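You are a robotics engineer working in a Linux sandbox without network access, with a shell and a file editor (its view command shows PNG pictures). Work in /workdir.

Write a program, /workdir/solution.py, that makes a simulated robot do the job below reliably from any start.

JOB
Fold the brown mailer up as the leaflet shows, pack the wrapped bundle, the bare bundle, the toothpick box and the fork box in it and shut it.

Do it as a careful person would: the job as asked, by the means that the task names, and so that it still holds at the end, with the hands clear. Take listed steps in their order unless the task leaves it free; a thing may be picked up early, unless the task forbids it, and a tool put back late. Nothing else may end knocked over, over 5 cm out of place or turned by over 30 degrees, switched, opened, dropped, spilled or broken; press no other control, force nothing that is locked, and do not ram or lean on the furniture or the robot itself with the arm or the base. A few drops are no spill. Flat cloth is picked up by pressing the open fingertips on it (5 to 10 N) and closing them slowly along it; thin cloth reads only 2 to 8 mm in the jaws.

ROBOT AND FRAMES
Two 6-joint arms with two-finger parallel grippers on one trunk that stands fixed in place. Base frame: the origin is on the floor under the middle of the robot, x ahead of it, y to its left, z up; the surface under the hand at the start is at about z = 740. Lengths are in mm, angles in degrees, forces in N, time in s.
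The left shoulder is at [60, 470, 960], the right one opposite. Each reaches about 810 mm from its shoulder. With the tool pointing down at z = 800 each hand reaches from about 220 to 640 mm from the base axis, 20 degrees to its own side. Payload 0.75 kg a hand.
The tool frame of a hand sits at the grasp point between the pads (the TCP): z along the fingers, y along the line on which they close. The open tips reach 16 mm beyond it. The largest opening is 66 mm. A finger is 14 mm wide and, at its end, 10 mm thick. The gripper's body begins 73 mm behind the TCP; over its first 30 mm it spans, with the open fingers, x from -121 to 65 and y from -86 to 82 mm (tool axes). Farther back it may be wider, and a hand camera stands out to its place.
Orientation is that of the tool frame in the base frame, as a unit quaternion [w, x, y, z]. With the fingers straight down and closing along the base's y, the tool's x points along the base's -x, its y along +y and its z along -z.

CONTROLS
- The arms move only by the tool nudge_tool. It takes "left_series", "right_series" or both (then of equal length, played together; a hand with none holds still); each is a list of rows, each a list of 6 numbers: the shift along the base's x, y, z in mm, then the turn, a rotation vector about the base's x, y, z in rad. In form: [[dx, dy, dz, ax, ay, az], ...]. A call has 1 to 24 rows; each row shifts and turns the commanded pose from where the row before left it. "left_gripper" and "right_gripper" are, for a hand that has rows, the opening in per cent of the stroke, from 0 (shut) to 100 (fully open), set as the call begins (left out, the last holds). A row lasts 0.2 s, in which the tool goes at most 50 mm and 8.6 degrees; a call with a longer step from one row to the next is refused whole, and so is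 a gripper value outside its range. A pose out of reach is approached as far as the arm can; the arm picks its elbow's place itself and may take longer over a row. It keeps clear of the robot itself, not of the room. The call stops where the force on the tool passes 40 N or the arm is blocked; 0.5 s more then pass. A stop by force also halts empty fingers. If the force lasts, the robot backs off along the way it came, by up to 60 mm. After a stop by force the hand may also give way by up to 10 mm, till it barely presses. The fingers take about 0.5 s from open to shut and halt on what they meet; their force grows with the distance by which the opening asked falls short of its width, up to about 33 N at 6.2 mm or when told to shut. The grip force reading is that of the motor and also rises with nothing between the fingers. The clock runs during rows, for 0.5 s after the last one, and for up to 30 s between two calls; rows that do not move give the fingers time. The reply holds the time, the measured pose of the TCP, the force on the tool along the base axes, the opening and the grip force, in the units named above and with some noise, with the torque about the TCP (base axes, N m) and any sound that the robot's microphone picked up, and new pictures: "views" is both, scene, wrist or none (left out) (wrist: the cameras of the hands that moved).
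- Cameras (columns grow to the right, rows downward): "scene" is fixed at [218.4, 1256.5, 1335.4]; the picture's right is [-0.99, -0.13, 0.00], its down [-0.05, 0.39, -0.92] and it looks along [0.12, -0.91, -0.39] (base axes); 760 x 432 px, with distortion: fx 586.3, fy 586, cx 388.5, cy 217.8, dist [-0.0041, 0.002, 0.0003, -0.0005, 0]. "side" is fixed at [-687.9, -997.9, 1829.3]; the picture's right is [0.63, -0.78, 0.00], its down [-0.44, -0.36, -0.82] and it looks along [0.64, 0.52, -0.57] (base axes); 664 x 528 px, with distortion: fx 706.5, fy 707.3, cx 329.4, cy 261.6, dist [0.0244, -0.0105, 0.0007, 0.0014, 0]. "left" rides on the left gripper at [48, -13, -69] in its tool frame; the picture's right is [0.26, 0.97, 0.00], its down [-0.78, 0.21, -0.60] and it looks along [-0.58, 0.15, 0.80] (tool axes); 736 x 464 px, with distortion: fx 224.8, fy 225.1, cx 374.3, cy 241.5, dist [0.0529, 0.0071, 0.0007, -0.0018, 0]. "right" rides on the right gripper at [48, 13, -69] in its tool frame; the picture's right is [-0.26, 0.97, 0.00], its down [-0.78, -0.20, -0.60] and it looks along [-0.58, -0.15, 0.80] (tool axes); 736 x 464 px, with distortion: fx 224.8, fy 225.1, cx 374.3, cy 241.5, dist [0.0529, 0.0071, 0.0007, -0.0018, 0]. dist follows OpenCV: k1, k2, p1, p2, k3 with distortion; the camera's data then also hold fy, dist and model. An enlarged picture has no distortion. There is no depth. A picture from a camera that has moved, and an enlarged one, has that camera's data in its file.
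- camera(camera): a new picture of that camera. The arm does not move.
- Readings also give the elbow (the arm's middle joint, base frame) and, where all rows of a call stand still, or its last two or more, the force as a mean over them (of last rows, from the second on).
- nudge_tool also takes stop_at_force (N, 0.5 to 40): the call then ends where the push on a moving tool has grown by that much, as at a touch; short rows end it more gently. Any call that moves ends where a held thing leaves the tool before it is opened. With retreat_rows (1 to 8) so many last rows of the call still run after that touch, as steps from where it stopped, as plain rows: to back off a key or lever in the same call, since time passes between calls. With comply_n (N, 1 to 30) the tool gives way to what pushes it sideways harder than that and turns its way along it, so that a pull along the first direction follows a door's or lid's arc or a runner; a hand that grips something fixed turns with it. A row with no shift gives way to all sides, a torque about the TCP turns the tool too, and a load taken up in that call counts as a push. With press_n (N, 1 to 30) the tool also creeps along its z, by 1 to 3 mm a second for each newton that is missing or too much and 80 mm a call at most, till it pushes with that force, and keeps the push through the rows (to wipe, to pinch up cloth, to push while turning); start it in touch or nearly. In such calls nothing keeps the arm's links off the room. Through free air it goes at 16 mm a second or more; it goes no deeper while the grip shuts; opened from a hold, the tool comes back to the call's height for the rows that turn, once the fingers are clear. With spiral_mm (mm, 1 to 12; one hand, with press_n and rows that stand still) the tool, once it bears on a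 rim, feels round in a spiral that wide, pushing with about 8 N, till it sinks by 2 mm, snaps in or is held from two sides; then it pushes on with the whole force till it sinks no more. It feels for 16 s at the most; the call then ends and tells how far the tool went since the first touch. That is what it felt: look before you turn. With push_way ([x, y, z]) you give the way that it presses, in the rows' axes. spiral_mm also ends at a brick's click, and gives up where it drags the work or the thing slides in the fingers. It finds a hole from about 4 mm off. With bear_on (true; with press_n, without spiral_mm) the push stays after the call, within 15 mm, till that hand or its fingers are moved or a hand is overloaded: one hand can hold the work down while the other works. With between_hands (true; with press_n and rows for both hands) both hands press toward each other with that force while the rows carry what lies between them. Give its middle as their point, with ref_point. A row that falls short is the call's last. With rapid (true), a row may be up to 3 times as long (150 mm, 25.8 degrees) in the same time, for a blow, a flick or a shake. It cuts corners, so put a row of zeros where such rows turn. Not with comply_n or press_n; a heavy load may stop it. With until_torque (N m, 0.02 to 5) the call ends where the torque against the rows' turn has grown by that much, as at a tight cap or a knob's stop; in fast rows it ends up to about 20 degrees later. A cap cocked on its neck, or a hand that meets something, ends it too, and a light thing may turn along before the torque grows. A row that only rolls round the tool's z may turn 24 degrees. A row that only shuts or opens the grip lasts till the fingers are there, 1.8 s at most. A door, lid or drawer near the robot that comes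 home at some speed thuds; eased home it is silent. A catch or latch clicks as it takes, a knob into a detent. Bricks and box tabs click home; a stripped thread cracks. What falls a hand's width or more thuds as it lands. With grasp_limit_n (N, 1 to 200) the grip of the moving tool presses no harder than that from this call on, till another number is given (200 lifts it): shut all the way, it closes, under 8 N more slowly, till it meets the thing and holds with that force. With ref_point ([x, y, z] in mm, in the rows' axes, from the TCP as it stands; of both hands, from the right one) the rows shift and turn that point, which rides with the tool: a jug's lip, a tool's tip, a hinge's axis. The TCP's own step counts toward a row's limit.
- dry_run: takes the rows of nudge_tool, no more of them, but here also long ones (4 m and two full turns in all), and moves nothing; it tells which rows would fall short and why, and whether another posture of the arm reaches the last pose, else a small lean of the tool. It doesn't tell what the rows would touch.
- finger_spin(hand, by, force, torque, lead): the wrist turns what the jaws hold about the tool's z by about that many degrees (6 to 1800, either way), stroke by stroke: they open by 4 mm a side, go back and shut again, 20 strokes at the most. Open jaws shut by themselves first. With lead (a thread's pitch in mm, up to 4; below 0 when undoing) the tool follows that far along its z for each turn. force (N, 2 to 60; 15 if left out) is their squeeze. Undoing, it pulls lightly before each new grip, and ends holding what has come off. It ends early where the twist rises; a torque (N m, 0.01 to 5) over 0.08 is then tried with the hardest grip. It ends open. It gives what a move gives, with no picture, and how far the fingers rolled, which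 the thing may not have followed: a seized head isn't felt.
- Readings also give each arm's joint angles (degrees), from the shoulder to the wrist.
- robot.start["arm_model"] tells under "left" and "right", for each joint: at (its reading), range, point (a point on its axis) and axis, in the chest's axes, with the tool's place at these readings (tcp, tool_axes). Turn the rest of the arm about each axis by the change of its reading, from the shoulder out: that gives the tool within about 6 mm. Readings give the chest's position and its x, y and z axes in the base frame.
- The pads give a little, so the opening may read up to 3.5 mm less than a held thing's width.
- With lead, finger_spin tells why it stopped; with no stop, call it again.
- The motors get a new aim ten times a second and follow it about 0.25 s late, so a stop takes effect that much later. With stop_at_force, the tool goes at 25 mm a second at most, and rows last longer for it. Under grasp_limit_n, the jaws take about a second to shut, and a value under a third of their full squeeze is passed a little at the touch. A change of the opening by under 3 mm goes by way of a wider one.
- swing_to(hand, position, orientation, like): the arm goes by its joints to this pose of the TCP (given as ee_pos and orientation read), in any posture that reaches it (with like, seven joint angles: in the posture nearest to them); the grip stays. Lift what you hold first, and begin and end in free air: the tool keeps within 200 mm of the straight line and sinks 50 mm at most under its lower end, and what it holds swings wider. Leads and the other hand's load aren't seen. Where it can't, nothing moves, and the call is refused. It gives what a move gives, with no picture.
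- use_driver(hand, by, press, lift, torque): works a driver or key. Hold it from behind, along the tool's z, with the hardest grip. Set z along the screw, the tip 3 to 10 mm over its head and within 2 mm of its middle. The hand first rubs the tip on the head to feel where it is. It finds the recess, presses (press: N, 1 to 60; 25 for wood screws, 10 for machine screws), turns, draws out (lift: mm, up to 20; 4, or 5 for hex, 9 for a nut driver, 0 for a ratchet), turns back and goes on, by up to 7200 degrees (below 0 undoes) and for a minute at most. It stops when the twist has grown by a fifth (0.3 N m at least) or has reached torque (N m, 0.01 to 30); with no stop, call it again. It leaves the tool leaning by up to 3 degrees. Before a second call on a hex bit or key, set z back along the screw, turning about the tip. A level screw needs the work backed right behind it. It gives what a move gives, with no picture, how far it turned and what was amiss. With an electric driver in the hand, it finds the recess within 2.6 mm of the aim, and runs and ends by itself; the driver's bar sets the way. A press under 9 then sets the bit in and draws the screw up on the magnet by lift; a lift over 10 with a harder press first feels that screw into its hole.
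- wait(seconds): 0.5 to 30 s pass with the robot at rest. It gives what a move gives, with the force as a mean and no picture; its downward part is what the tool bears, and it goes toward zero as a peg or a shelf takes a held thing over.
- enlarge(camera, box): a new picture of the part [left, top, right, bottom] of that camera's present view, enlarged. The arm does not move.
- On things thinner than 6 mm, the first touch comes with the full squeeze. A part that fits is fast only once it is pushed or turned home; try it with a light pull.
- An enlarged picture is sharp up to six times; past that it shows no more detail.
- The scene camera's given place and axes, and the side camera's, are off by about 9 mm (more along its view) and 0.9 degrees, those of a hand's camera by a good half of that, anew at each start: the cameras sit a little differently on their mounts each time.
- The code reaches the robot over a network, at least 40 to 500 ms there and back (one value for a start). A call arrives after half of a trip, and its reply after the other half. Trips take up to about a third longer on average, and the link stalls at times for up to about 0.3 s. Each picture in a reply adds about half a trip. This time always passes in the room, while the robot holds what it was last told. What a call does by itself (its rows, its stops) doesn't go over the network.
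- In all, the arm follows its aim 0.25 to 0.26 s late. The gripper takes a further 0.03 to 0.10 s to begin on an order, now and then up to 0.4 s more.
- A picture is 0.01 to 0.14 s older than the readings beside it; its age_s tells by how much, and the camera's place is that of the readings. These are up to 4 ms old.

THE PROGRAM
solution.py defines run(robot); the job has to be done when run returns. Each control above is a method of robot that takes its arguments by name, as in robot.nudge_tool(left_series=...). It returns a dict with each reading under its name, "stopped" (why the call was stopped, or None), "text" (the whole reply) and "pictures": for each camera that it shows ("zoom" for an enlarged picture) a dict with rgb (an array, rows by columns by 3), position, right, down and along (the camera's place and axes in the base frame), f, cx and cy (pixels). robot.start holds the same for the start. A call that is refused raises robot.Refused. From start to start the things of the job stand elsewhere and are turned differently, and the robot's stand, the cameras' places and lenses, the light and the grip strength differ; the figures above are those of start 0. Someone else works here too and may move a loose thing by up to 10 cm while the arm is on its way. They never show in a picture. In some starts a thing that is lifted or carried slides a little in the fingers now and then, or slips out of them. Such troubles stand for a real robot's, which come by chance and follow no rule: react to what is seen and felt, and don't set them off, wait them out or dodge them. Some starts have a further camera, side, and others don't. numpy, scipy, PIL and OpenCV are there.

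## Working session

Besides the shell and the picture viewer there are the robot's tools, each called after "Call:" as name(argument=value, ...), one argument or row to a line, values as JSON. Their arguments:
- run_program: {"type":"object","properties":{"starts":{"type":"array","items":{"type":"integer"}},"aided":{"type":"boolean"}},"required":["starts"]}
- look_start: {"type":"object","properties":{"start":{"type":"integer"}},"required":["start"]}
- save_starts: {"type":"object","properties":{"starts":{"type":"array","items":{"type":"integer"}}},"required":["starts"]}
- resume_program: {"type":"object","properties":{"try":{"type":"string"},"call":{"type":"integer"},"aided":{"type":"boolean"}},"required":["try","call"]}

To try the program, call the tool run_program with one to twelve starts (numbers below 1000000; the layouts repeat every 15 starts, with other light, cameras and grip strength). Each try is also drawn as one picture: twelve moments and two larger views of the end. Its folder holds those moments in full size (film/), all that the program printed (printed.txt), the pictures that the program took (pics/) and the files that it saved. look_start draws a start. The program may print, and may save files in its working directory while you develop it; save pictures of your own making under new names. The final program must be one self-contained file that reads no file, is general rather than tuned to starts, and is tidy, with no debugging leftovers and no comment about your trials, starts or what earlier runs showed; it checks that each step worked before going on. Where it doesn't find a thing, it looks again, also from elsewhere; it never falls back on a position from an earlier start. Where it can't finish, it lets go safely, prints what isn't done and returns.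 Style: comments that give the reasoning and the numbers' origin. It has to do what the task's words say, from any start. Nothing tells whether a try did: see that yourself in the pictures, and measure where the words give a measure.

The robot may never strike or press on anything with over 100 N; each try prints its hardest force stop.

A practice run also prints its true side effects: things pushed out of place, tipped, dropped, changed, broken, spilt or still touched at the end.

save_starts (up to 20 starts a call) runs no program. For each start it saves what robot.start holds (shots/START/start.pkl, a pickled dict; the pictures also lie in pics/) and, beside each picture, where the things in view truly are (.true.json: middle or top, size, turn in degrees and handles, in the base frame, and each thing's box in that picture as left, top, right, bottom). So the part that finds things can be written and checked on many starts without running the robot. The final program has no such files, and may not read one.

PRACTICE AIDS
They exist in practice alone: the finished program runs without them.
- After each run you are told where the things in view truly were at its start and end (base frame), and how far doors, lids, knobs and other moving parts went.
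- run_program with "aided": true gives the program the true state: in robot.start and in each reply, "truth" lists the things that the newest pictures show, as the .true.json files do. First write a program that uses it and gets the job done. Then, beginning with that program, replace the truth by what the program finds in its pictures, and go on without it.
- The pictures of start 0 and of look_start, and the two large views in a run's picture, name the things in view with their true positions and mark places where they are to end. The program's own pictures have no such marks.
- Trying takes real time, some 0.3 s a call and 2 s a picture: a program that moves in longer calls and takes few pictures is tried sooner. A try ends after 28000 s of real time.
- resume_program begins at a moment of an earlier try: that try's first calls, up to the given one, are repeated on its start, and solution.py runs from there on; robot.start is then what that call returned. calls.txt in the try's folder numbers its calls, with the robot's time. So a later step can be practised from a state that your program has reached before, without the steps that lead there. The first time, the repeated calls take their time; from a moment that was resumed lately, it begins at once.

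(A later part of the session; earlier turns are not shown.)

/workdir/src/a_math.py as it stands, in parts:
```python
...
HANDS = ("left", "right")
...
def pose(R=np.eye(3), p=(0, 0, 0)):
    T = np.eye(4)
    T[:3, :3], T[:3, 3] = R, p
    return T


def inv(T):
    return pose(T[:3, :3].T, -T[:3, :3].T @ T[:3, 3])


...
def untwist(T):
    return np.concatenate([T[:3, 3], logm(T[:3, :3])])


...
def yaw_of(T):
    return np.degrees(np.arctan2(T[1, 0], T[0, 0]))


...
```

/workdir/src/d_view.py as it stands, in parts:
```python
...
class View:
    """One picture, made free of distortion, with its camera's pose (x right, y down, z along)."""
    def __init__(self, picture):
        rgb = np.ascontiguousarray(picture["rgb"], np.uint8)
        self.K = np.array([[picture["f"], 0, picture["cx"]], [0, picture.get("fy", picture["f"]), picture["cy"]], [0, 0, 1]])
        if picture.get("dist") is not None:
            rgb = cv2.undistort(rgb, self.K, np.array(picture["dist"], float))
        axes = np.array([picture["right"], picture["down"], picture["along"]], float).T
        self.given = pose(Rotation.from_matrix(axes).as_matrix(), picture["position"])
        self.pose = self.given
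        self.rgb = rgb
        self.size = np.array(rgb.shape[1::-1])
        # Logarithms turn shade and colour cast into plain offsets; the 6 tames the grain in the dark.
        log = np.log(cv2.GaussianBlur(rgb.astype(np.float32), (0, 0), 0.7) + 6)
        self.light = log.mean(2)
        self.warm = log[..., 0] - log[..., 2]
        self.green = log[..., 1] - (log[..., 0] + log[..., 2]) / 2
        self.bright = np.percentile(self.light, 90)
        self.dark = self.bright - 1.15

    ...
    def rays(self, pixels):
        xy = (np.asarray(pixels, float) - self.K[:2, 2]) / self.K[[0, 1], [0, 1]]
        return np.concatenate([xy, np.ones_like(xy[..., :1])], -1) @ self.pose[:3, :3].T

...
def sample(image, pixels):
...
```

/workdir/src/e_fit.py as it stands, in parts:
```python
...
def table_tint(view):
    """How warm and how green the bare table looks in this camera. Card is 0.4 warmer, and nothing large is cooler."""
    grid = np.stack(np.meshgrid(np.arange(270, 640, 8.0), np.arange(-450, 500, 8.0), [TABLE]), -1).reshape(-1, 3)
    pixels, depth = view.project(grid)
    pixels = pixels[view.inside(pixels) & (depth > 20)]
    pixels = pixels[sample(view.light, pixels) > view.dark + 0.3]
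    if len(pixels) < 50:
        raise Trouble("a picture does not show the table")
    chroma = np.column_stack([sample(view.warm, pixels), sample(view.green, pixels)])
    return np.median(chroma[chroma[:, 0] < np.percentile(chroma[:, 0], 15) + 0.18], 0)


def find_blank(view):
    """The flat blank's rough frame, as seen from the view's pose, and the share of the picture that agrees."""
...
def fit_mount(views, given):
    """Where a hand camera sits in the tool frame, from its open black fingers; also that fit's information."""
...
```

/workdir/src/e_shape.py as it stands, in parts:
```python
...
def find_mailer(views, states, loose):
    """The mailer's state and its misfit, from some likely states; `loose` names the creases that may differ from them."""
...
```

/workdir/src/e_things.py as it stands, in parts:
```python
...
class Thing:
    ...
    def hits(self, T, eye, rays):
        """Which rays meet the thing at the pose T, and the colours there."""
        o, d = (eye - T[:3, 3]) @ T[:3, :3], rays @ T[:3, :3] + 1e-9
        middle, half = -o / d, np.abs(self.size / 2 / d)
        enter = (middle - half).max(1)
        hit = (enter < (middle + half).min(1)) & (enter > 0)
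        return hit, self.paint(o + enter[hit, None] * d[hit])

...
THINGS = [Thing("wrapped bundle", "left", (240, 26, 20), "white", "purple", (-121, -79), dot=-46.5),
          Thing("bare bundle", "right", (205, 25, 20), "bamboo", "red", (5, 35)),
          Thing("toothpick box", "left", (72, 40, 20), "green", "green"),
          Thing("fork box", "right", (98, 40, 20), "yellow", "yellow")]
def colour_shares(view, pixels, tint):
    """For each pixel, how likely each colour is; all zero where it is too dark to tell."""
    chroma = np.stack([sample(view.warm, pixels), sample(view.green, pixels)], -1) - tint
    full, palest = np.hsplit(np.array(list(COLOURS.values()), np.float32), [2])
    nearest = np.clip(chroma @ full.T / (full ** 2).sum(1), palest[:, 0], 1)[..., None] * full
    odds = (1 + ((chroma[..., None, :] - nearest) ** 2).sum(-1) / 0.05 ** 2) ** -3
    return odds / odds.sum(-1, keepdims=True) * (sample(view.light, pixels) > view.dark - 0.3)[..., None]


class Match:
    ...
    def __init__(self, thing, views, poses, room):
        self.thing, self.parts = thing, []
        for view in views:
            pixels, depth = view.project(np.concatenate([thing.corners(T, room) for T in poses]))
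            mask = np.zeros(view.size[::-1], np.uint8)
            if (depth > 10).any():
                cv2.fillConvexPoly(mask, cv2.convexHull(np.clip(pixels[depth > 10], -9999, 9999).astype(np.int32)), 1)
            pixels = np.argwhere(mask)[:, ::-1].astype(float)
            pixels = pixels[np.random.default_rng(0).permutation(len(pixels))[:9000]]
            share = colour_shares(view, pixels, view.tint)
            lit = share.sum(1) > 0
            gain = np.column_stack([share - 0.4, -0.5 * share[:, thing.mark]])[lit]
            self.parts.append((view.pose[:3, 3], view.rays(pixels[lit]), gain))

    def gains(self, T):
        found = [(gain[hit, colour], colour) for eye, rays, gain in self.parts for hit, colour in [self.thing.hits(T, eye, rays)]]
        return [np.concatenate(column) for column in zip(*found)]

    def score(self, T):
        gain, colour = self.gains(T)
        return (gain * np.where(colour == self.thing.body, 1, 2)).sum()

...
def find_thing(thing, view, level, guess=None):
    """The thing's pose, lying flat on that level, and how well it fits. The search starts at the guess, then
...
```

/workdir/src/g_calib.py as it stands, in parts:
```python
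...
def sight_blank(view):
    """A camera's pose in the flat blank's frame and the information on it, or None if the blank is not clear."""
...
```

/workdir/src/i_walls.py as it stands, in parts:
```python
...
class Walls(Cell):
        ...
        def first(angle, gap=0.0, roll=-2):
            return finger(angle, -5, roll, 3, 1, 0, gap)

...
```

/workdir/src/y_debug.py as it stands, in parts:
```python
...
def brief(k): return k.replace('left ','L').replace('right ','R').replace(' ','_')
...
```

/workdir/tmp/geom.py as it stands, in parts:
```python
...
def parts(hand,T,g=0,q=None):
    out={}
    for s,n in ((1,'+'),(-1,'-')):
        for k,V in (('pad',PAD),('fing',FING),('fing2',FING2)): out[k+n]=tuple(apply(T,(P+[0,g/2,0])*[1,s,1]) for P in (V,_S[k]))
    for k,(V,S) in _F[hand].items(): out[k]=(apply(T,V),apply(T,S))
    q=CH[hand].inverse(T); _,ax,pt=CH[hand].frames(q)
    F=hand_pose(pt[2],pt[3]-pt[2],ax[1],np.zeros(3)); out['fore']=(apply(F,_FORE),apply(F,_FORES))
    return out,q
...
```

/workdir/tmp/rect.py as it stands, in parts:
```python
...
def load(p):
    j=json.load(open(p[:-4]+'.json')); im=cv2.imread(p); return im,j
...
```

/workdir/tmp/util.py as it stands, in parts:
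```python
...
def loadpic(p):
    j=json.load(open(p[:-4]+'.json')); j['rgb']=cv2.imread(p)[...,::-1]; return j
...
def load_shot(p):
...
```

```bash
cd /workdir; python3 - <<'E'
import re
s=open('src/d_view.py').read()
s=s.replace('''        log = np.log(cv2.GaussianBlur(rgb.astype(np.float32), (0, 0), 0.7) + 6)
        self.light = log.mean(2)
        self.warm = log[..., 0] - log[..., 2]
        self.green = log[..., 1] - (log[..., 0] + log[..., 2]) / 2
''','''        red, green, blue = np.moveaxis(np.log(cv2.GaussianBlur(rgb.astype(np.float32), (0, 0), 0.7) + 6), 2, 0)
        # In a bright picture red runs out first. On table and card, green lies 0.04 above the mean of red and blue.
        self.clipped = (red > np.log(250 + 6)).astype(np.float32)
        red = red + self.clipped * np.clip(2 * (green - 0.04) - blue - red, 0, 0.25)
        self.light = (red + green + blue) / 3
        self.warm = red - blue
        self.green = green - (red + blue) / 2
''')
open('src/d_view.py','w').write(s)
s=open('src/e_fit.py').read()
s=s.replace('''    """How warm and how green the bare table looks in this camera. Card is 0.4 warmer, and nothing large is cooler."""''','''    """How warm and how green the bare table looks in a picture of the flat blank. Nothing large there is cooler.
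    Where the table is overexposed, this is told from the card, which is darker and 0.32 warmer in any light."""''')
s=s.replace('''    return np.median(chroma[chroma[:, 0] < np.percentile(chroma[:, 0], 15) + 0.18], 0)
''','''    excess = chroma[:, 0] - np.percentile(chroma[:, 0], 15)
    table, card = excess < 0.18, excess > 0.28
    if sample(view.clipped, pixels[table]).mean() > 0.3 and card.mean() > 0.1:
        return np.median(chroma[card], 0) - (0.32, 0.035)
    return np.median(chroma[table], 0)
''')
open('src/e_fit.py','w').write(s)
s=open('src/e_things.py').read()
s=s.replace('''    full, palest = np.hsplit''','''    # What is overexposed looks cooler than it is.
    chroma[..., 0] = np.where(sample(view.clipped, pixels) > 0.5, np.maximum(chroma[..., 0], -0.08), chroma[..., 0])
    full, palest = np.hsplit''')
s=s.replace('''            self.parts.append((view.pose[:3, 3], view.rays(pixels[lit]), gain))
''','''            self.parts.append((view.pose[:3, 3], view.rays(pixels[lit]), gain, share[lit].max(1)))
''')
s=s.replace('''        found = [(gain[hit, colour], colour) for eye, rays, gain in self.parts for hit, colour in [self.thing.hits(T, eye, rays)]]''','''        found = [(gain[hit, colour], colour, most[hit]) for eye, rays, gain, most in self.parts for hit, colour in [self.thing.hits(T, eye, rays)]]''')
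s=s.replace('''        gain, colour = self.gains(T)
        return (gain''','''        gain, colour, _ = self.gains(T)
        return (gain''')
s=s.replace('''        gain, colour = self.gains(T)
        groups = [gain[colour == self.thing.body], gain[(colour''','''        gain, colour, most = self.gains(T)
        gain = (gain + 0.4) / most - 0.4
        groups = [gain[colour == self.thing.body], gain[(colour''')
open('src/e_things.py','w').write(s)
E
cat > tmp/t45.py <<'E'
exec(open('/workdir/tmp/util.py').read())
D=pickle.load(open('tmp/ds.pkl','rb'))
def aug(p,target,cast,ref):
    j=loadpic(p)
    if target:
        g=target/ref*np.exp(np.array([cast,0,-cast]))
        j['rgb']=np.clip(j['rgb']*g,0,255).astype(np.uint8)
    return View(j)
def refG(p):
    __n=View(loadpic(p)); return np.percentile(__n.rgb[...,1],80)
runs=sys.argv[1].split(',')
for target,cast in eval(sys.argv[2]):
  for r in runs:
    o=[]
    for e in D:
        if 'start'+r not in e['p'] or e['q']<0.3: continue
        ref=refG(e['start']); v=aug(e['p'],target,cast,ref); v.pose=e['pose']; v.tint=table_tint(aug(e['start'],target,cast,ref))
        th=THINGS[e['thing']]; T,q=max((find_thing(th,v,e['level'],g) for g in e['guesses']),key=lambda f:f[1])
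        err=99 if T is None else np.linalg.norm(T[:2,3]-e['T'][:2,3]); ya=0 if T is None else (yaw_of(T)-yaw_of(e['T'])+90)%180-90
        o.append('%s%s%02d'%('WBTF'[e['thing']],e['kind'][0] if e['kind'][0]!='l' else '',min(99,q*100))+('(%d,%d)'%(err,ya) if err>3 or abs(ya)>2 else ''))
    print(r,target,cast,' '.join(o),flush=True)
E
python3 tmp/t45.py 319,329,324 "[(0,0)]" > tmp/o1.txt & python3 tmp/t45.py 321,327 "[(0,0),(270,0.03),(300,0.05)]"; wait; cat tmp/o1.txt
```

```text
321 0 0 Ws94 W92 W92 Wp79 Bs81 B80 B84 Bp75 Ts94 T91 T88 Tp82 Fs86 F95 F90 Fp93
327 0 0 Ws95 W93 W93 Wp74 Bs82 B78 B81 Bp80 Ts92 T90 T90 Tp83 Fs91 F94 F89 Fp94
321 270 0.03 Ws94 W95 W95 Wp84 Bs60 B57 B56 Bp57 Ts94 T93 T89 Tp83 Fs75 F91 F88 Fp92
327 270 0.03 Ws97 W95 W96 Wp86 Bs58 B56 B53 Bp72 Ts95 T93 T93 Tp83 Fs81 F88 F88 Fp93
321 300 0.05 Ws55(81,-49) W84 W85 Wp71 Bs49 B59 B65 Bp61 Ts97 T96 T93 Tp85 Fs72 F89 F88 Fp92
327 300 0.05 Ws55(158,-73) W58 W61 Wp89 Bs47 B52 B61 Bp72 Ts95 T93 T96 Tp84 Fs76 F86 F87 Fp92
319 0 0 Ws96 W93 W93 Wp83 Bs68 B79 Bs68 B67 Bs75(39,-1) Bs65 B71 Bs70 B69 Bs68(39,-1) Bs68 B73
329 0 0 Ws97 W94 W92 Wp77 Bs77 B82 B83 Bp75 Ts90 T87 T91 Tp78 Fs95 F96 F98 Fp93
324 0 0 Ws95 W91 W88 Wp81 Bs66 B76 B79 Bp69 Ts92 T90 T85 Tp80 Fs85 F89 F94 Fp94
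```

```bash
cd /workdir; sed -i 's/np.maximum(chroma\[..., 0\], -0.08)/np.maximum(chroma[..., 0], -0.04)/' src/e_things.py; python3 tmp/t45.py 319,329,324,328 "[(0,0),(285,-0.02)]" > tmp/o1.txt & python3 tmp/t45.py 321,327 "[(250,0.04),(270,0.03),(300,0.05)]"; wait; cat tmp/o1.txt
```

```text
321 250 0.04 Ws79 W76 W81 Wp68 Bs69 B62 B56 Bp59 Ts94 T92 T88 Tp83 Fs77 F91 F89 Fp92
327 250 0.04 Ws65 W64 W65 Wp58 Bs69 B55 B49 Bp73 Ts95 T93 T93 Tp84 Fs84 F90 F89 Fp93
321 270 0.03 Ws78 W75 W79 Wp70 Bs60 B57 B56 Bp57 Ts94 T93 T89 Tp83 Fs75 F91 F88 Fp92
327 270 0.03 Ws00(99,0) W56 W60 Wp56 Bs58 B56 B53 Bp72 Ts95 T93 T93 Tp83 Fs81 F88 F88 Fp93
321 300 0.05 Ws31(196,-4) W43 W42 Wp42 Bs49 B59 B65 Bp61 Ts97 T96 T93 Tp85 Fs72 F89 F88 Fp92
327 300 0.05 Ws00(99,0) W60(42,-25) W40 Wp43 Bs47 B52 B61 Bp72 Ts95 T93 T96 Tp84 Fs76 F86 F87 Fp92
319 0 0 Ws96 W93 W93 Wp83 Bs68 B79 Bs68 B67 Bs75(39,-1) Bs65 B71 Bs70 B69 Bs68(39,-1) Bs68 B73
329 0 0 Ws97 W94 W92 Wp76 Bs77 B82 B83 Bp75 Ts90 T87 T91 Tp78 Fs95 F96 F98 Fp93
324 0 0 Ws95 W90 W88 Wp81 Bs66 B76 B79 Bp69 Ts92 T90 T85 Tp80 Fs85 F89 F94 Fp94
328 0 0 Ws85 W89 W89 Wp75 Bs79 B77 B76 Bp68 Ts90 T90 T88 Tp82 Fs85 F93 F92 Fp92
319 285 -0.02 Ws60 W63 W67 Wp58 Bs54 B58 Bs51 B54 Bs63(39,-1) Bs48 B59 Bs53 B56 Bs59(39,-1) Bs55 B60
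329 285 -0.02 Ws95 W95 W93 Wp79 Bs56 B60 B66 Bp56 Ts91 T88 T92 Tp77 Fs83 F92 F98 Fp91
324 285 -0.02 Ws60(164,-68) W79 W94 Wp88 Bs46 B63 B53 Bp57 Ts92 T91 T86 Tp79 Fs75 F84 F92 Fp92
328 285 -0.02 Ws66 W66 W67 Wp64 Bs48 B55 B54 Bp67(2,6) Ts94 T95 T90 Tp82 Fs21(29,-87) F86 F91 Fp88
```

```bash
cd /workdir; sed -i 's/np.maximum(chroma\[..., 0\], -0.04)/np.maximum(chroma[..., 0], -0.08)/' src/e_things.py; cat > tmp/t46.py <<'E'
exec(open('/workdir/tmp/util.py').read())
def refG(p): return np.percentile(cv2.imread(p)[...,1],80)
def gain(p,target,cast): return target/refG(p)*np.exp(np.array([cast,0,-cast])) if target else 1
def remake(v,g):
    K=v.K;T=v.pose
    return View(dict(rgb=np.clip(v.rgb*g,0,255).astype(np.uint8),f=K[0,0],fy=K[1,1],cx=K[0,2],cy=K[1,2],right=T[:3,0],down=T[:3,1],along=T[:3,2],position=T[:3,3]))
for r in sys.argv[1].split(','):
  for target,cast in eval(sys.argv[2]):
    D=glob.glob('runs/*start'+r)[-1]; G={c:gain(D+'/pics/000_%s.png'%c,target,cast) for c in ('left','right','scene')}
    tint={c:table_tint(remake(View(loadpic(D+'/pics/000_%s.png'%c)),G[c])) for c in G}; o=[]
    for p in sorted(glob.glob(D+'/shot_*.pkl')):
        d=load_shot(p)
        if 'tframe' not in d: continue
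        V=[]
        for k,v in enumerate(d['V']):
            c='scene' if v.K[0,0]>400 else ('left','right')[k] if len(d['V'])==3 else 'right' if 'rock' in d['loose'] or d['states'][0][1]['rock']>4 else 'left'
            w=remake(v,G[c]); w.tint=tint[c]; V.append(w)
        ta=d['tangles']; (f,an),mis=find_mailer(V,d['states'],d['loose']); e=inv(d['tframe'])@f
        bad=' '.join('%s=%.0f/%.0f'%(brief(k),an[k],ta[k]) for k in d['loose'] if abs(an[k]-ta[k])>4 and 'top' not in k and 'inner' not in k)
        o.append('%s:%02d'%(p[-7:-4],mis*1000)+('(%.0f,%.1f)'%(np.linalg.norm(e[:2,3]),yaw_of(e)) if np.linalg.norm(e[:2,3])>3 or abs(yaw_of(e))>1 else '')+('[%s]'%bad if bad else ''))
    print(r,target,*[t[0].round(2) for t in tint.values()],' '.join(o),flush=True)
E
python3 tmp/t46.py 330,319,329 "[(0,0)]" > tmp/o1.txt & python3 tmp/t46.py 327 "[(0,0),(270,0.03),(310,0.03)]"; wait; cat tmp/o1.txt
```

```text
Traceback (most recent call last):
  File "/workdir/tmp/t46.py", line 18, in <module>
    ta=d['tangles']; (f,an),mis=find_mailer(V,d['states'],d['loose']); e=inv(d['tframe'])@f
                                ~~~~~~~~~~~^^^^^^^^^^^^^^^^^^^^^^^^^^
  File "/workdir/src/e_shape.py", line 98, in find_mailer
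    fit = Fit(views, tilted(frame, angles["rock"]), angles, spread(4, (0.1, 3, 1.5)) if raised else spread((4, 4, 0.3), (0.1, 0.3, 1.5)),
  File "/workdir/src/e_fit.py", line 78, in __init__
    found = [self.measure(view, span) for view in views]
             ~~~~~~~~~~~~^^^^^^^^^^^^
  File "/workdir/src/e_fit.py", line 99, in measure
    panel, points, pixels, way = outline_points(view, poses)
                                 ~~~~~~~~~~~~~~^^^^^^^^^^^^^
  File "/workdir/src/e_fit.py", line 27, in outline_points
    _, reach = cast(poses, eye, mid - 0.7 * out - eye)
               ~~~~^^^^^^^^^^^^^^^^^^^^^^^^^^^^^^^^^^^
TypeError: 'int' object is not callable
Traceback (most recent call last):
  File "/workdir/tmp/t46.py", line 18, in <module>
    ta=d['tangles']; (f,an),mis=find_mailer(V,d['states'],d['loose']); e=inv(d['tframe'])@f
                                ~~~~~~~~~~~^^^^^^^^^^^^^^^^^^^^^^^^^^
  File "/workdir/src/e_shape.py", line 98, in find_mailer
    fit = Fit(views, tilted(frame, angles["rock"]), angles, spread(4, (0.1, 3, 1.5)) if raised else spread((4, 4, 0.3), (0.1, 0.3, 1.5)),
  File "/workdir/src/e_fit.py", line 78, in __init__
    found = [self.measure(view, span) for view in views]
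             ~~~~~~~~~~~~^^^^^^^^^^^^
  File "/workdir/src/e_fit.py", line 99, in measure
    panel, points, pixels, way = outline_points(view, poses)
                                 ~~~~~~~~~~~~~~^^^^^^^^^^^^^
  File "/workdir/src/e_fit.py", line 27, in outline_points
    _, reach = cast(poses, eye, mid - 0.7 * out - eye)
               ~~~~^^^^^^^^^^^^^^^^^^^^^^^^^^^^^^^^^^^
TypeError: 'int' object is not callable
```

```bash
cd /workdir; sed -i 's/\bcast\b/cst/g' tmp/t46.py; python3 tmp/t46.py 330,319,329 "[(0,0)]" > tmp/o1.txt & python3 tmp/t46.py 327 "[(0,0),(270,0.03),(310,0.03)]"; wait; cat tmp/o1.txt; grep -h LOOK runs/082_start327/log.txt | cut -d' ' -f2,3 | tr '\n' ' '
```

```text
327 0 0.14 0.18 0.21 028:02 047:13 062:19[front=73/79] 088:04 113:03 138:03 188:04 241:05 263:03(3,0.2) 285:03 306:04(3,0.2) 328:04 338:04(3,0.2) 359:04(3,0.1)[Rwing=85/90] 364:09 387:04 392:20 414:17 425:01[tuck=104/119] 439:00
327 270 0.22 0.24 0.27 028:03 047:12 062:18[front=73/79] 088:04 113:05 138:03 188:05 241:05 263:02 285:03 306:03 328:03 338:04 359:03[Rwing=85/90] 364:12 387:01[Lwing=88/95] 392:25 414:17 425:02[tuck=104/119] 439:00
327 310 0.24 0.26 0.28 028:13 047:14 062:37(3,-0.1) 088:06 113:06 138:05 188:05 241:05 263:03 285:03 306:05 328:03 338:04 359:03[Rwing=85/90] 364:20 387:02[Lwing=89/95] 392:32 414:15 425:03[tuck=104/119] 439:00
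330 0 0.19 0.25 0.2 028:21 047:56 057:36 064:58 074:34 081:55 091:34
319 0 0.2 0.26 0.28 028:01 047:06 062:19 087:18 112:16 137:14 189:22 242:24 264:23
329 0 0.1 0.11 0.16 028:01 047:08 062:36 088:11 113:10 138:11 190:13 245:15(3,-0.2) 267:14(3,-0.2) 289:14 311:17(3,-0.2) 333:16 343:14(3,-0.0) 364:16 369:04 392:11[Lwing=90/96] 397:14 419:02 430:00[tuck=104/113] 444:00
#28 0.002 #47 0.014 #62 0.020 #88 0.005 #113 0.004 #138 0.003 #188 0.005 #241 0.006 #263 0.003 #285 0.003 #306 0.004 #328 0.004 #338 0.005 #359 0.005 #364 0.010 #387 0.004 #392 0.020 #414 0.017 #425 0.002 #439 0.000 
```

```bash
cd /workdir; cat > tmp/t47.py <<'E'
exec(open('/workdir/tmp/util.py').read())
LOG=lambda *a:None
def refG(p): return np.percentile(cv2.imread(p)[...,1],80)
def aug(p,g):
    j=loadpic(p); j['rgb']=np.clip(j['rgb']*g,0,255).astype(np.uint8); return View(j)
for r in sys.argv[1].split(','):
  D=glob.glob('runs/*start'+r)[-1]; P=sorted(glob.glob(D+'/pics/*.png')); z=[p for p in P if 'zoom' in p][0]
  P=[p for p in P if p<=z and 'side' not in p]; ref={}
  for target,cst in eval(sys.argv[2]):
    o=[]; G={c:(target/refG(D+'/pics/000_%s.png'%c)*np.exp(np.array([cst,0,-cst])) if target else 1) for c in ('left','right','scene')}; G['zoom']=G['scene']
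    for p in P:
        v=aug(p,G[p.split('_')[-1][:-4]])
        if '000_' in p: o.append('%.2f'%find_blank(v)[1]); continue
        s=sight_blank(v)
        if s is None: o.append('X'); continue
        ref.setdefault(p,s[0]); e=untwist(inv(ref[p])@s[0]); o.append('%.1f'%np.linalg.norm(e[:3]))
    for h in HANDS:
        ck=pickle.load(open(sorted(glob.glob(D+'/ck_*.pkl'))[0],'rb'))[1]
        m=fit_mount([aug(p,G[h]) for p in P if h in p and '000_' not in p],ck['arms'][h]['given_mount'])[0]; ref.setdefault(h,m); o.append('m%.1f'%np.linalg.norm((m-ref[h])[:3,3]))
    print(r,target,' '.join(o),flush=True)
E
python3 tmp/t47.py 330,319,329 "[(0,0)]" > tmp/o1.txt & python3 tmp/t47.py 327,322 "[(0,0),(270,0.03),(310,0.03),(120,-0.05)]"; wait; cat tmp/o1.txt
```

```text
327 0 0.91 0.94 0.95 0.0 0.0 X 0.0 0.0 X 0.0 0.0 0.0 0.0 0.0 0.0 0.0 m0.0 m0.0
327 270 0.88 0.94 0.95 1.1 3.4 X 0.2 0.6 X 0.3 0.3 0.3 0.4 1.5 1.4 0.3 m0.1 m0.1
327 310 0.81 0.89 0.94 1.0 3.5 X 0.4 0.5 0.0 0.8 0.3 1.4 0.8 1.0 0.2 0.9 m0.2 m0.2
327 120 0.91 0.93 0.95 0.1 0.1 X 0.2 0.1 X 0.1 0.2 0.1 0.1 0.2 0.0 0.1 m0.0 m0.0
322 0 0.95 0.85 0.92 0.0 0.0 0.0 0.0 0.0 0.0 0.0 0.0 0.0 0.0 0.0 0.0 0.0 m0.0 m0.0
322 270 0.92 0.85 0.92 0.3 0.5 0.3 0.4 0.2 0.7 0.2 0.4 0.5 0.3 0.3 0.5 0.2 m0.0 m0.1
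322 310 0.80 0.80 0.93 0.4 1.6 0.1 0.4 0.1 X 0.1 0.1 0.7 0.5 0.5 1.2 0.3 m0.1 m0.3
322 120 0.94 0.85 0.92 0.0 0.1 0.1 0.1 0.0 0.2 0.0 0.1 0.1 0.2 0.1 0.1 0.0 m0.0 m0.0
330 0 0.93 0.94 0.60 0.0 0.0 0.0 0.0 0.0 0.0 0.0 0.0 0.0 0.0 0.0 0.0 0.0 m0.0 m0.0
319 0 0.91 0.88 0.98 0.0 0.0 0.0 X 0.0 0.0 0.0 0.0 0.0 0.0 0.0 0.0 0.0 m0.0 m0.0
329 0 0.93 0.93 0.92 0.0 0.0 0.0 0.0 0.0 0.0 0.0 0.0 0.0 0.0 0.0 0.0 0.0 m0.0 m0.0
```

```bash
cd /workdir; cat src/j_sides.py; cat src/a_math.py src/b_kin.py src/c_mailer.py
```

```text
HEEL = np.array([-PAD_X, 0, TIP[2]])
CROOK = np.array([-PAD_X, 0, LEDGE])


class Sides(Walls):
    def hold_floor(self, hand, y=35.0):
        T = self.at(hand, (-3, y, CARD), (0.25, -0.1, -1), EX)
        self.travel({hand: pose(p=85 * EZ) @ T})
        self.hold_down(hand, T, 20.0)

    def leave_floor(self, hand):
        T = self.arms[hand].goal
        self.move({hand: [T, pose(p=85 * EZ) @ T]}, speed=90)
        self.park(hand)

    def ear_finger(self, hand, wall, angle, gap=0.0):
        """The shut fingers' end against the outer face of an ear that stands at this angle."""
        along, across = ((0.15, -0.1 - angle / 700, -1), -EX) if wall == "front" else ((0.2, -1.05 - angle / 900, -1), -EX)
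        R = self.at(hand, (0, 0, 0), along, across)[:3, :3]
        ear = panel_poses(self.frame, {**self.angles, f"{hand} {wall} ear": angle})[f"{hand} {wall} ear"]
        stout = np.abs(ear[:3, 2] @ R[:, :2]) @ (PAD_X, PAD_Y)
        x = (HALF_DEPTH + 29) * (-1 if wall == "front" else 1)
        return pose(R, apply(ear, (x, SIDE[hand] * (EAR_Y + 36), -CARD / 2 - stout - gap)) - R @ TIP)

    def fold_ears(self, hand):
        self.park(hand)
        self.hold_floor(other(hand))
        for wall in ("front", "back"):
            rest = self.angles[f"{hand} {wall} ear"]
            if rest > UPRIGHT:
                continue
            first = self.ear_finger(hand, wall, rest, 12)
            self.travel({hand: first @ pose(p=(0, 0, -70))})
            self.move({hand: first}, speed=80)
            self.move({hand: [self.ear_finger(hand, wall, a) for a in steps(rest, 134, 12)]}, speed=50)
            LOG(hand, wall, ANG(self.reply))
            self.wait(10)
            self.move({hand: [self.ear_finger(hand, wall, a) for a in steps(134, 62, 12)]}, speed=50)
            self.move({hand: self.back_off(hand, 70)}, speed=90)
        self.park(hand)
        self.leave_floor(other(hand))

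    def fold_side(self, hand):
        self.park(hand)
        self.hold_floor(other(hand), 80)
        self.raise_side(hand)
        self.roll_side(hand)
        self.shut_side(hand)
        self.park(hand)
        self.leave_floor(other(hand))

    def raise_side(self, hand):
        s, radius, rest = SIDE[hand], INNER_END + TAB - HALF_LENGTH, self.angles[f"{hand} outer"]
        if rest > 6:
            self.travel({hand: self.at(hand, (0, 271, 100), across=-EY)}, STRIDE)
        else:
            self.travel({hand: self.at(hand, (0, 240, 40), across=-EY)}, STRIDE)
            self.move({hand: [self.at(hand, (0, y, 10), across=-EY) for y in (240, 282)]}, speed=50)
        self.lift_edge(hand, self.frame @ pose(rot(EZ, -90 * s), s * HALF_LENGTH * EY), radius, rest, max(45, rest + 7), 4)
        if rest < 20 and not self.shows(hand, {f"{hand} outer": 36.0, f"{hand} top": 10.0, f"{hand} inner": 10.0}):
            raise Halt("the side flap has slipped off the fingers")
        self.set_grip(hand, 0)
        LOG("45", ANG(self.reply))

    def side_finger(self, hand, y, z, lean, point, x=-25.0):
        """The shut fingers at a side wall, the camera inward and the wrist leaning outward."""
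        return self.at(hand, (x, y, z), (0, -np.tan(np.radians(lean)), -1), -EY, point)

    def on_inner_wall(self, hand, angle, radius, push, z=64.0):
        """Pushes the inner wall, turned in by this angle from upright, at that far from its crease."""
        c, s = np.cos(np.radians(angle)), np.sin(np.radians(angle))
        T = self.side_finger(hand, 135 - radius * s + CARD / 2 * c, z + radius * c + CARD / 2 * s, 38, FACE if angle < 52 else HEEL)
        return T, push * self.frame[:3, :3] @ (0, -SIDE[hand] * c, -s)

    def roll_side(self, hand):
        radius = INNER_END - HALF_LENGTH - 10
        self.move({hand: [self.side_finger(hand, HALF_LENGTH + 1.5 + radius * np.cos(a), radius * np.sin(a), 24 + 14 * s, FACE, -25 * s)
                          for s in steps(0, 1, 0.2) for a in [np.radians(45 + 45 * s)]]}, speed=70)
        LOG("up", ANG(self.reply))
        self.move({hand: [self.on_inner_wall(hand, *step, z=61) for step in ((20, 45, 0), (40, 42, 2), (65, 34, 4), (90, 29, 6))]}, speed=40)
        LOG("over", ANG(self.reply))
        self.move({hand: [self.on_inner_wall(hand, *step) for step in ((110, 26, 8), (125, 25, 9), (140, 25, 10))]}, speed=30)
        LOG("down", ANG(self.reply))

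    def lean_on(self, paths, **options):
        """A move under a heavy push. The joints' friction can lift the reading to the robot's 40 N stop."""
        for _ in range(3):
            try:
                return self.move(paths, **options)
            except Halt:
                pass

    def shut_side(self, hand):
        held = self.arms[other(hand)].goal
        self.clicks = 0
        for attempt in range(4):
            for lean in (38, 30, 23, 17, 12, 7, 2, -2, -6, -9, -12, -14, -16) + (-16,) * 8:
                T = self.side_finger(hand, np.interp(lean, (0, 38), (123, 133)), np.interp(lean, (-16, 38), (58, 66)), lean, CROOK)
                force = self.frame[:3, :3] @ (0, SIDE[hand] * np.interp(lean, (10, 38), (15, 0)), -np.interp(lean, (0, 38), (28, 20)))
                self.lean_on({hand: (T, force), other(hand): (held, -20 * EZ - 0.6 * force * (1, 1, 0))}, speed=20)
                self.wait(4)
                crook = apply(inv(self.frame) @ self.arms[hand].pose, CROOK)
                if lean in (38, 12, -6, -16): LOG(lean, crook, np.round(self.arms[hand].force).astype(int), ANG(self.reply))
                if self.clicks >= 2 or crook[2] < 52:
                    break
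            self.lean_on({hand: (T, force / 3), other(hand): (held, -20 * EZ)}, speed=20)
            if self.clicks >= 2:
                break
            self.lean_on({hand: [(self.side_finger(hand, 124, 74, 5, CROOK), force * (0.5, 0.5, 0)), self.on_inner_wall(hand, 145, 25, 9)]}, speed=30)
            LOG("again", ANG(self.reply))
        self.move({hand: [self.side_finger(hand, 120, 66, -6, CROOK), self.side_finger(hand, 118, 80, 3, CROOK), self.side_finger(hand, 118, 76, 3, TIP)]}, speed=60)
        if self.clicks >= 2:
            LOG("locked", ANG(self.reply))
            T = self.side_finger(hand, 131, 60, 0, TIP, -15)
            self.lean_on({hand: [self.shifted(T, 0, 0, 12), T, (T, -20 * EZ)]}, speed=30)
            self.wait(12)
            LOG("hem", apply(inv(self.frame), tip_of(self.arms[hand].pose)), ANG(self.reply))
            self.lean_on({hand: T}, speed=30)
        self.move({hand: self.side_finger(hand, 135, 125, 3, CROOK, -35)}, speed=60)
import time
from itertools import product
import numpy as np
import cv2
from scipy.optimize import least_squares, minimize
from scipy.spatial.transform import Rotation

HANDS = ("left", "right")
SIDE = {"left": 1.0, "right": -1.0}     # sign of y on each hand's own side
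EX, EY, EZ = np.eye(3)
TABLE = 740.0
OPEN = 66.0                             # the widest opening
TIP = np.array([0.0, 0.0, 16.0])        # the middle between the fingers' ends (tool frame)
PAD_X, PAD_Y = 7.0, 9.5                 # half a finger's width, and its thickness
LEDGE = -20.5                           # tool z from which on a finger is about 10 mm stouter to each side


def unit(v):
    v = np.asarray(v, float)
    return v / np.linalg.norm(v)


def rot(axis, degrees):
    return cv2.Rodrigues(unit(axis) * np.radians(degrees))[0]


def expm(vector):
    return cv2.Rodrigues(np.asarray(vector, float))[0]


def logm(R):
    return Rotation.from_matrix(R).as_rotvec()


def pose(R=np.eye(3), p=(0, 0, 0)):
    T = np.eye(4)
    T[:3, :3], T[:3, 3] = R, p
    return T


def inv(T):
    return pose(T[:3, :3].T, -T[:3, :3].T @ T[:3, 3])


def apply(T, points):
    return np.asarray(points, float) @ T[:3, :3].T + T[:3, 3]


def other(hand):
    return HANDS[1 - HANDS.index(hand)]


def steps(first, last, size):
    """Even steps of at most this size that lead from first to last."""
    return np.linspace(first, last, max(1, int(np.ceil(abs(last - first) / size))) + 1)[1:]


def tip_of(T):
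    return apply(T, TIP)


def turn_about(point, axis, degrees):
    R = rot(axis, degrees)
    return pose(R, point - R @ point)


def blend(A, B, s):
    """The pose a share s of the way from A to B."""
    R = expm(s * logm(B[:3, :3] @ A[:3, :3].T)) @ A[:3, :3]
    return pose(R, (1 - s) * A[:3, 3] + s * B[:3, 3])


def read_pose(reply, hand):
    w, x, y, z = reply[hand + "_orientation"]
    return pose(Rotation.from_quat([x, y, z, w]).as_matrix(), reply[hand + "_ee_pos"])


def twist(x):
    """The pose of a small shift (mm) and turn (rad)."""
    return pose(expm(x[3:6]), x[:3])


def untwist(T):
    return np.concatenate([T[:3, 3], logm(T[:3, :3])])


def on_table(x, y, yaw):
    return pose(rot(EZ, yaw), (x, y, TABLE))


def yaw_of(T):
    return np.degrees(np.arctan2(T[1, 0], T[0, 0]))


def spread(mm, degrees):
    """Six standard deviations, for a shift and a turn."""
    return np.concatenate([np.broadcast_to(mm, 3), np.radians(np.broadcast_to(degrees, 3))])


class Trouble(Exception):
    """A step did not work and could not be put right."""


class Halt(Trouble):
    """The robot stopped a move."""


class Chain:
    """An arm's kinematics. The right arm reads as the mirror image of the left one."""

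    def __init__(self, start, hand):
        model = start["arm_model"][hand]
        points = np.array(model["point"])
        self.side = SIDE[hand]
        self.shoulder = points[1] + np.round(start["chest position"], -1)
        self.upper = np.linalg.norm(points[3] - points[1])
        self.fore = np.linalg.norm(points[5] - points[3])
        self.hand = np.linalg.norm(model["tcp"] - points[5])
        elbow = points[3] - points[1]
        self.crank = np.degrees(np.arctan2(np.hypot(*elbow[:2]), elbow[2])) - model["at"][1]
        self.range = np.delete(np.array(model["range"]), 2, 0)

    def frames(self, q):
        """The tool's pose, and each joint's axis and a point on it."""
        s = self.side
        R1 = rot(EZ, -s * q[0])
        elbow = self.shoulder + R1 @ rot(EY, q[1] + self.crank) @ EZ * self.upper
        R3 = R1 @ rot(EY, q[1] + q[2])
        wrist = elbow + R3[:, 2] * self.fore
        R4 = R3 @ rot(EZ, -s * q[3])
        R5 = R4 @ rot(EY, q[4])
        R6 = R5 @ rot(EZ, -s * q[5])
        axes = np.array([-s * EZ, R1[:, 1], R1[:, 1], -s * R3[:, 2], R4[:, 1], -s * R5[:, 2]])
        points = np.array([self.shoulder, self.shoulder, elbow, wrist, wrist, wrist])
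        return pose(R6, wrist + R6[:, 2] * self.hand), axes, points

    def forward(self, q):
        return self.frames(q)[0]

    def place_wrist(self, wrist):
        """The first three joints, elbow up, for a place of the wrist."""
        w = wrist - self.shoulder
        d = min(np.linalg.norm(w), self.upper + self.fore - 0.5)
        lean = np.arctan2(np.hypot(w[0], w[1]), w[2])
        a = np.arccos((self.upper ** 2 + d * d - self.fore ** 2) / (2 * self.upper * d))
        b = np.arccos((self.fore ** 2 + d * d - self.upper ** 2) / (2 * self.fore * d))
        q1 = np.degrees(lean - a) - self.crank
        return -self.side * np.degrees(np.arctan2(w[1], w[0])), q1, np.degrees(lean + b) - q1

    def inverse(self, T, flipped=False):
        """The joints for a pose. All planned poses bend the wrist the same way, so it never has to flip."""
        s = self.side
        q0, q1, q2 = self.place_wrist(T[:3, 3] - T[:3, 2] * self.hand)
        M = (rot(EZ, -s * q0) @ rot(EY, q1 + q2)).T @ T[:3, :3]
        roll = -s * np.degrees(np.arctan2(M[1, 2], M[0, 2]))
        bend = np.degrees(np.arccos(np.clip(M[2, 2], -1, 1)))
        spin = -s * np.degrees(np.arctan2(M[2, 1], -M[2, 0]))
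        wrist = (roll + 180, -bend, spin + 180) if flipped else (roll, bend, spin)
        return (np.array([q0, q1, q2, *wrist]) + 180) % 360 - 180

    def between(self, a, b, s):
        """The joints a share s of the way from a to b: the tips go straight and the wrist's joints turn evenly."""
        q = a + s * (b - a)
        tip = (1 - s) * tip_of(self.forward(a)) + s * tip_of(self.forward(b))
        for _ in range(8):
            T, axes, points = self.frames(q)
            miss = tip - tip_of(T)
            if np.linalg.norm(miss) < 0.05:
                break
            J = np.radians(np.cross(axes[:3], tip_of(T) - points[:3])).T
            q[:3] += np.linalg.solve(J.T @ J + 0.05 * np.eye(3), J.T @ miss)
        return q

    def length(self, a, b):
        """The size of a move in mm, by its fastest sixth. A degree counts as 5 mm, much as in a row's limits."""
        poses = [self.forward(self.between(a, b, s)) for s in np.linspace(0, 1, 7)]
        change = np.array([untwist(inv(A) @ B) for A, B in zip(poses, poses[1:])])
        return max(6 * np.linalg.norm(change[:, :3], axis=1).max(),
                   30 * np.degrees(np.linalg.norm(change[:, 3:], axis=1).max()), 3 * np.abs(b - a).max())

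    def margin(self, T):
        """How far a pose is inside the arm's limits: the least of the joints' room in degrees and the reach in mm."""
        q = self.inverse(T)
        reach = self.upper + self.fore - np.linalg.norm(T[:3, 3] - T[:3, 2] * self.hand - self.shoulder)
        return min(reach, (q - self.range[:, 0]).min(), (self.range[:, 1] - q).min())


# ---------------------------------------------------------------------------
# The mailer. Its frame: origin in the middle of the floor panel's underside, X toward the lid,
# Y to the left, Z up. All sizes (mm) were measured on rectified pictures of the flat blank.
# ---------------------------------------------------------------------------
CARD = 3.0
HALF_DEPTH, HALF_LENGTH, WALL = 55.5, 137.2, 56.8      # between the creases
LID_X, TUCK_X, TUCK_END = 112.3, 220.4, 272.0
EAR_Y, WING_Y, WING_END, TOP_Y, INNER_Y, INNER_END = 133.8, 126.2, 174.0, 194.4, 201.0, 255.0
TAB = 3.0


def both_halves(points):
    return points + [(x, -y) for x, y in points[::-1]]


def die_cut():
    """name: (parent, point on the crease, way from the crease into the panel, outline)."""
    ear = [(58.0, EAR_Y), (58.0, 180.5), (61.5, 184.5), (94.0, 184.5), (109.0, 160.0), (110.5, EAR_Y)]
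    wing = [(113.5, WING_Y), (115.5, 134.0), (121.5, 144.0), (131.0, 154.0), (144.5, 164.0), (161.0, WING_END),
            (197.0, WING_END), (213.0, WING_Y)]
    panels = {
        "floor": (None, None, None, both_halves([(-HALF_DEPTH, HALF_LENGTH), (HALF_DEPTH, HALF_LENGTH)])),
        "front": ("floor", (-HALF_DEPTH, 0), (-1, 0), both_halves(
            [(-101.0, 0.1), (-104.0, 8.0), (-112.0, 11.0), (-112.0, EAR_Y), (-HALF_DEPTH, EAR_Y)])),
        "back": ("floor", (HALF_DEPTH, 0), (1, 0), both_halves([(HALF_DEPTH, EAR_Y), (LID_X, EAR_Y)])),
        "lid": ("back", (LID_X, 0), (1, 0), both_halves([(LID_X, WING_Y), (TUCK_X, WING_Y)])),
        "tuck": ("lid", (TUCK_X, 0), (1, 0), both_halves(
            [(TUCK_X, 122.5), (251.0, 122.0), (261.5, 119.0), (269.0, 111.5), (TUCK_END, 101.0)])),
    }
    for hand, s in SIDE.items():
        for name, parent, y, outline in (
                ("front ear", "front", EAR_Y, [(-x, y) for x, y in ear]),
                ("back ear", "back", EAR_Y, ear),
                ("wing", "lid", WING_Y, wing),
                ("outer", "floor", HALF_LENGTH, [(-56.3, HALF_LENGTH), (-56.3, TOP_Y), (56.3, TOP_Y), (56.3, HALF_LENGTH)]),
                ("top", hand + " outer", TOP_Y, [(-52.5, TOP_Y), (-52.5, INNER_Y), (52.5, INNER_Y), (52.5, TOP_Y)]),
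                ("inner", hand + " top", INNER_Y, [(-52.5, INNER_Y), (-50.8, INNER_END), (50.8, INNER_END), (52.5, INNER_Y)])):
            panels[f"{hand} {name}"] = (parent, (0, s * y), (0, s), [(a, s * b) for a, b in outline])
    return panels


PANELS = die_cut()
NAMES = list(PANELS)
HINGES = NAMES[1:]
MAP_ORIGIN, MAP_SCALE = np.array([-130.0, -280.0]), 2


def panel_map():
    """The flat blank as a raster of panel numbers (-1: no card)."""
    raster = np.full((560 * MAP_SCALE, 420 * MAP_SCALE), -1, np.int16)
    for k, name in enumerate(NAMES):
        corners = (np.array(PANELS[name][3]) - MAP_ORIGIN) * MAP_SCALE
        cv2.fillPoly(raster, [np.round(corners).astype(np.int32)], k)
    return raster


PANEL_MAP = panel_map()


def panel_at(flat):
    cell = np.round(np.clip((flat[..., :2] - MAP_ORIGIN) * MAP_SCALE, 0, np.array(PANEL_MAP.shape[::-1]) - 1))
    cell = cell.astype(int)
    return PANEL_MAP[cell[..., 1], cell[..., 0]]


def panel_poses(frame, angles):
    """For each panel the pose that takes its flat coordinates (z = 0 in mid-card) to the base frame."""
    poses = {"floor": frame @ pose(p=(0, 0, CARD / 2))}
    for name in HINGES:
        parent, point, way, _ = PANELS[name]
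        poses[name] = poses[parent] @ turn_about(np.append(point, 0.0), np.cross(np.append(way, 0), EZ),
                                                 angles.get(name, 0.0))
    return poses


def edge_samples(spacing=7.0):
    """Points along every panel's rim: panel number, flat place, outward normal, and whether it is a cut edge."""
    rows = []
    for k, name in enumerate(NAMES):
        corners = np.array(PANELS[name][3], float)
        for a, b in zip(corners, np.roll(corners, -1, 0)):
            length = np.linalg.norm(b - a)
            if length < 6:
                continue
            normal = np.array([b[1] - a[1], a[0] - b[0]]) / length
            if panel_at((a + b) / 2 + 1.5 * normal) == k:
                normal = -normal
            count = max(1, int(length / spacing))
            for s in (np.arange(count) + 0.5) / count:
                point = a + s * (b - a)
                beyond = panel_at(point + 1.2 * normal)
                joined = beyond >= 0 and (PANELS[NAMES[beyond]][0] == name or PANELS[name][0] == NAMES[beyond])
                rows.append([k, *point, *normal, not joined])
    return np.array(rows)


RIM = edge_samples()
```

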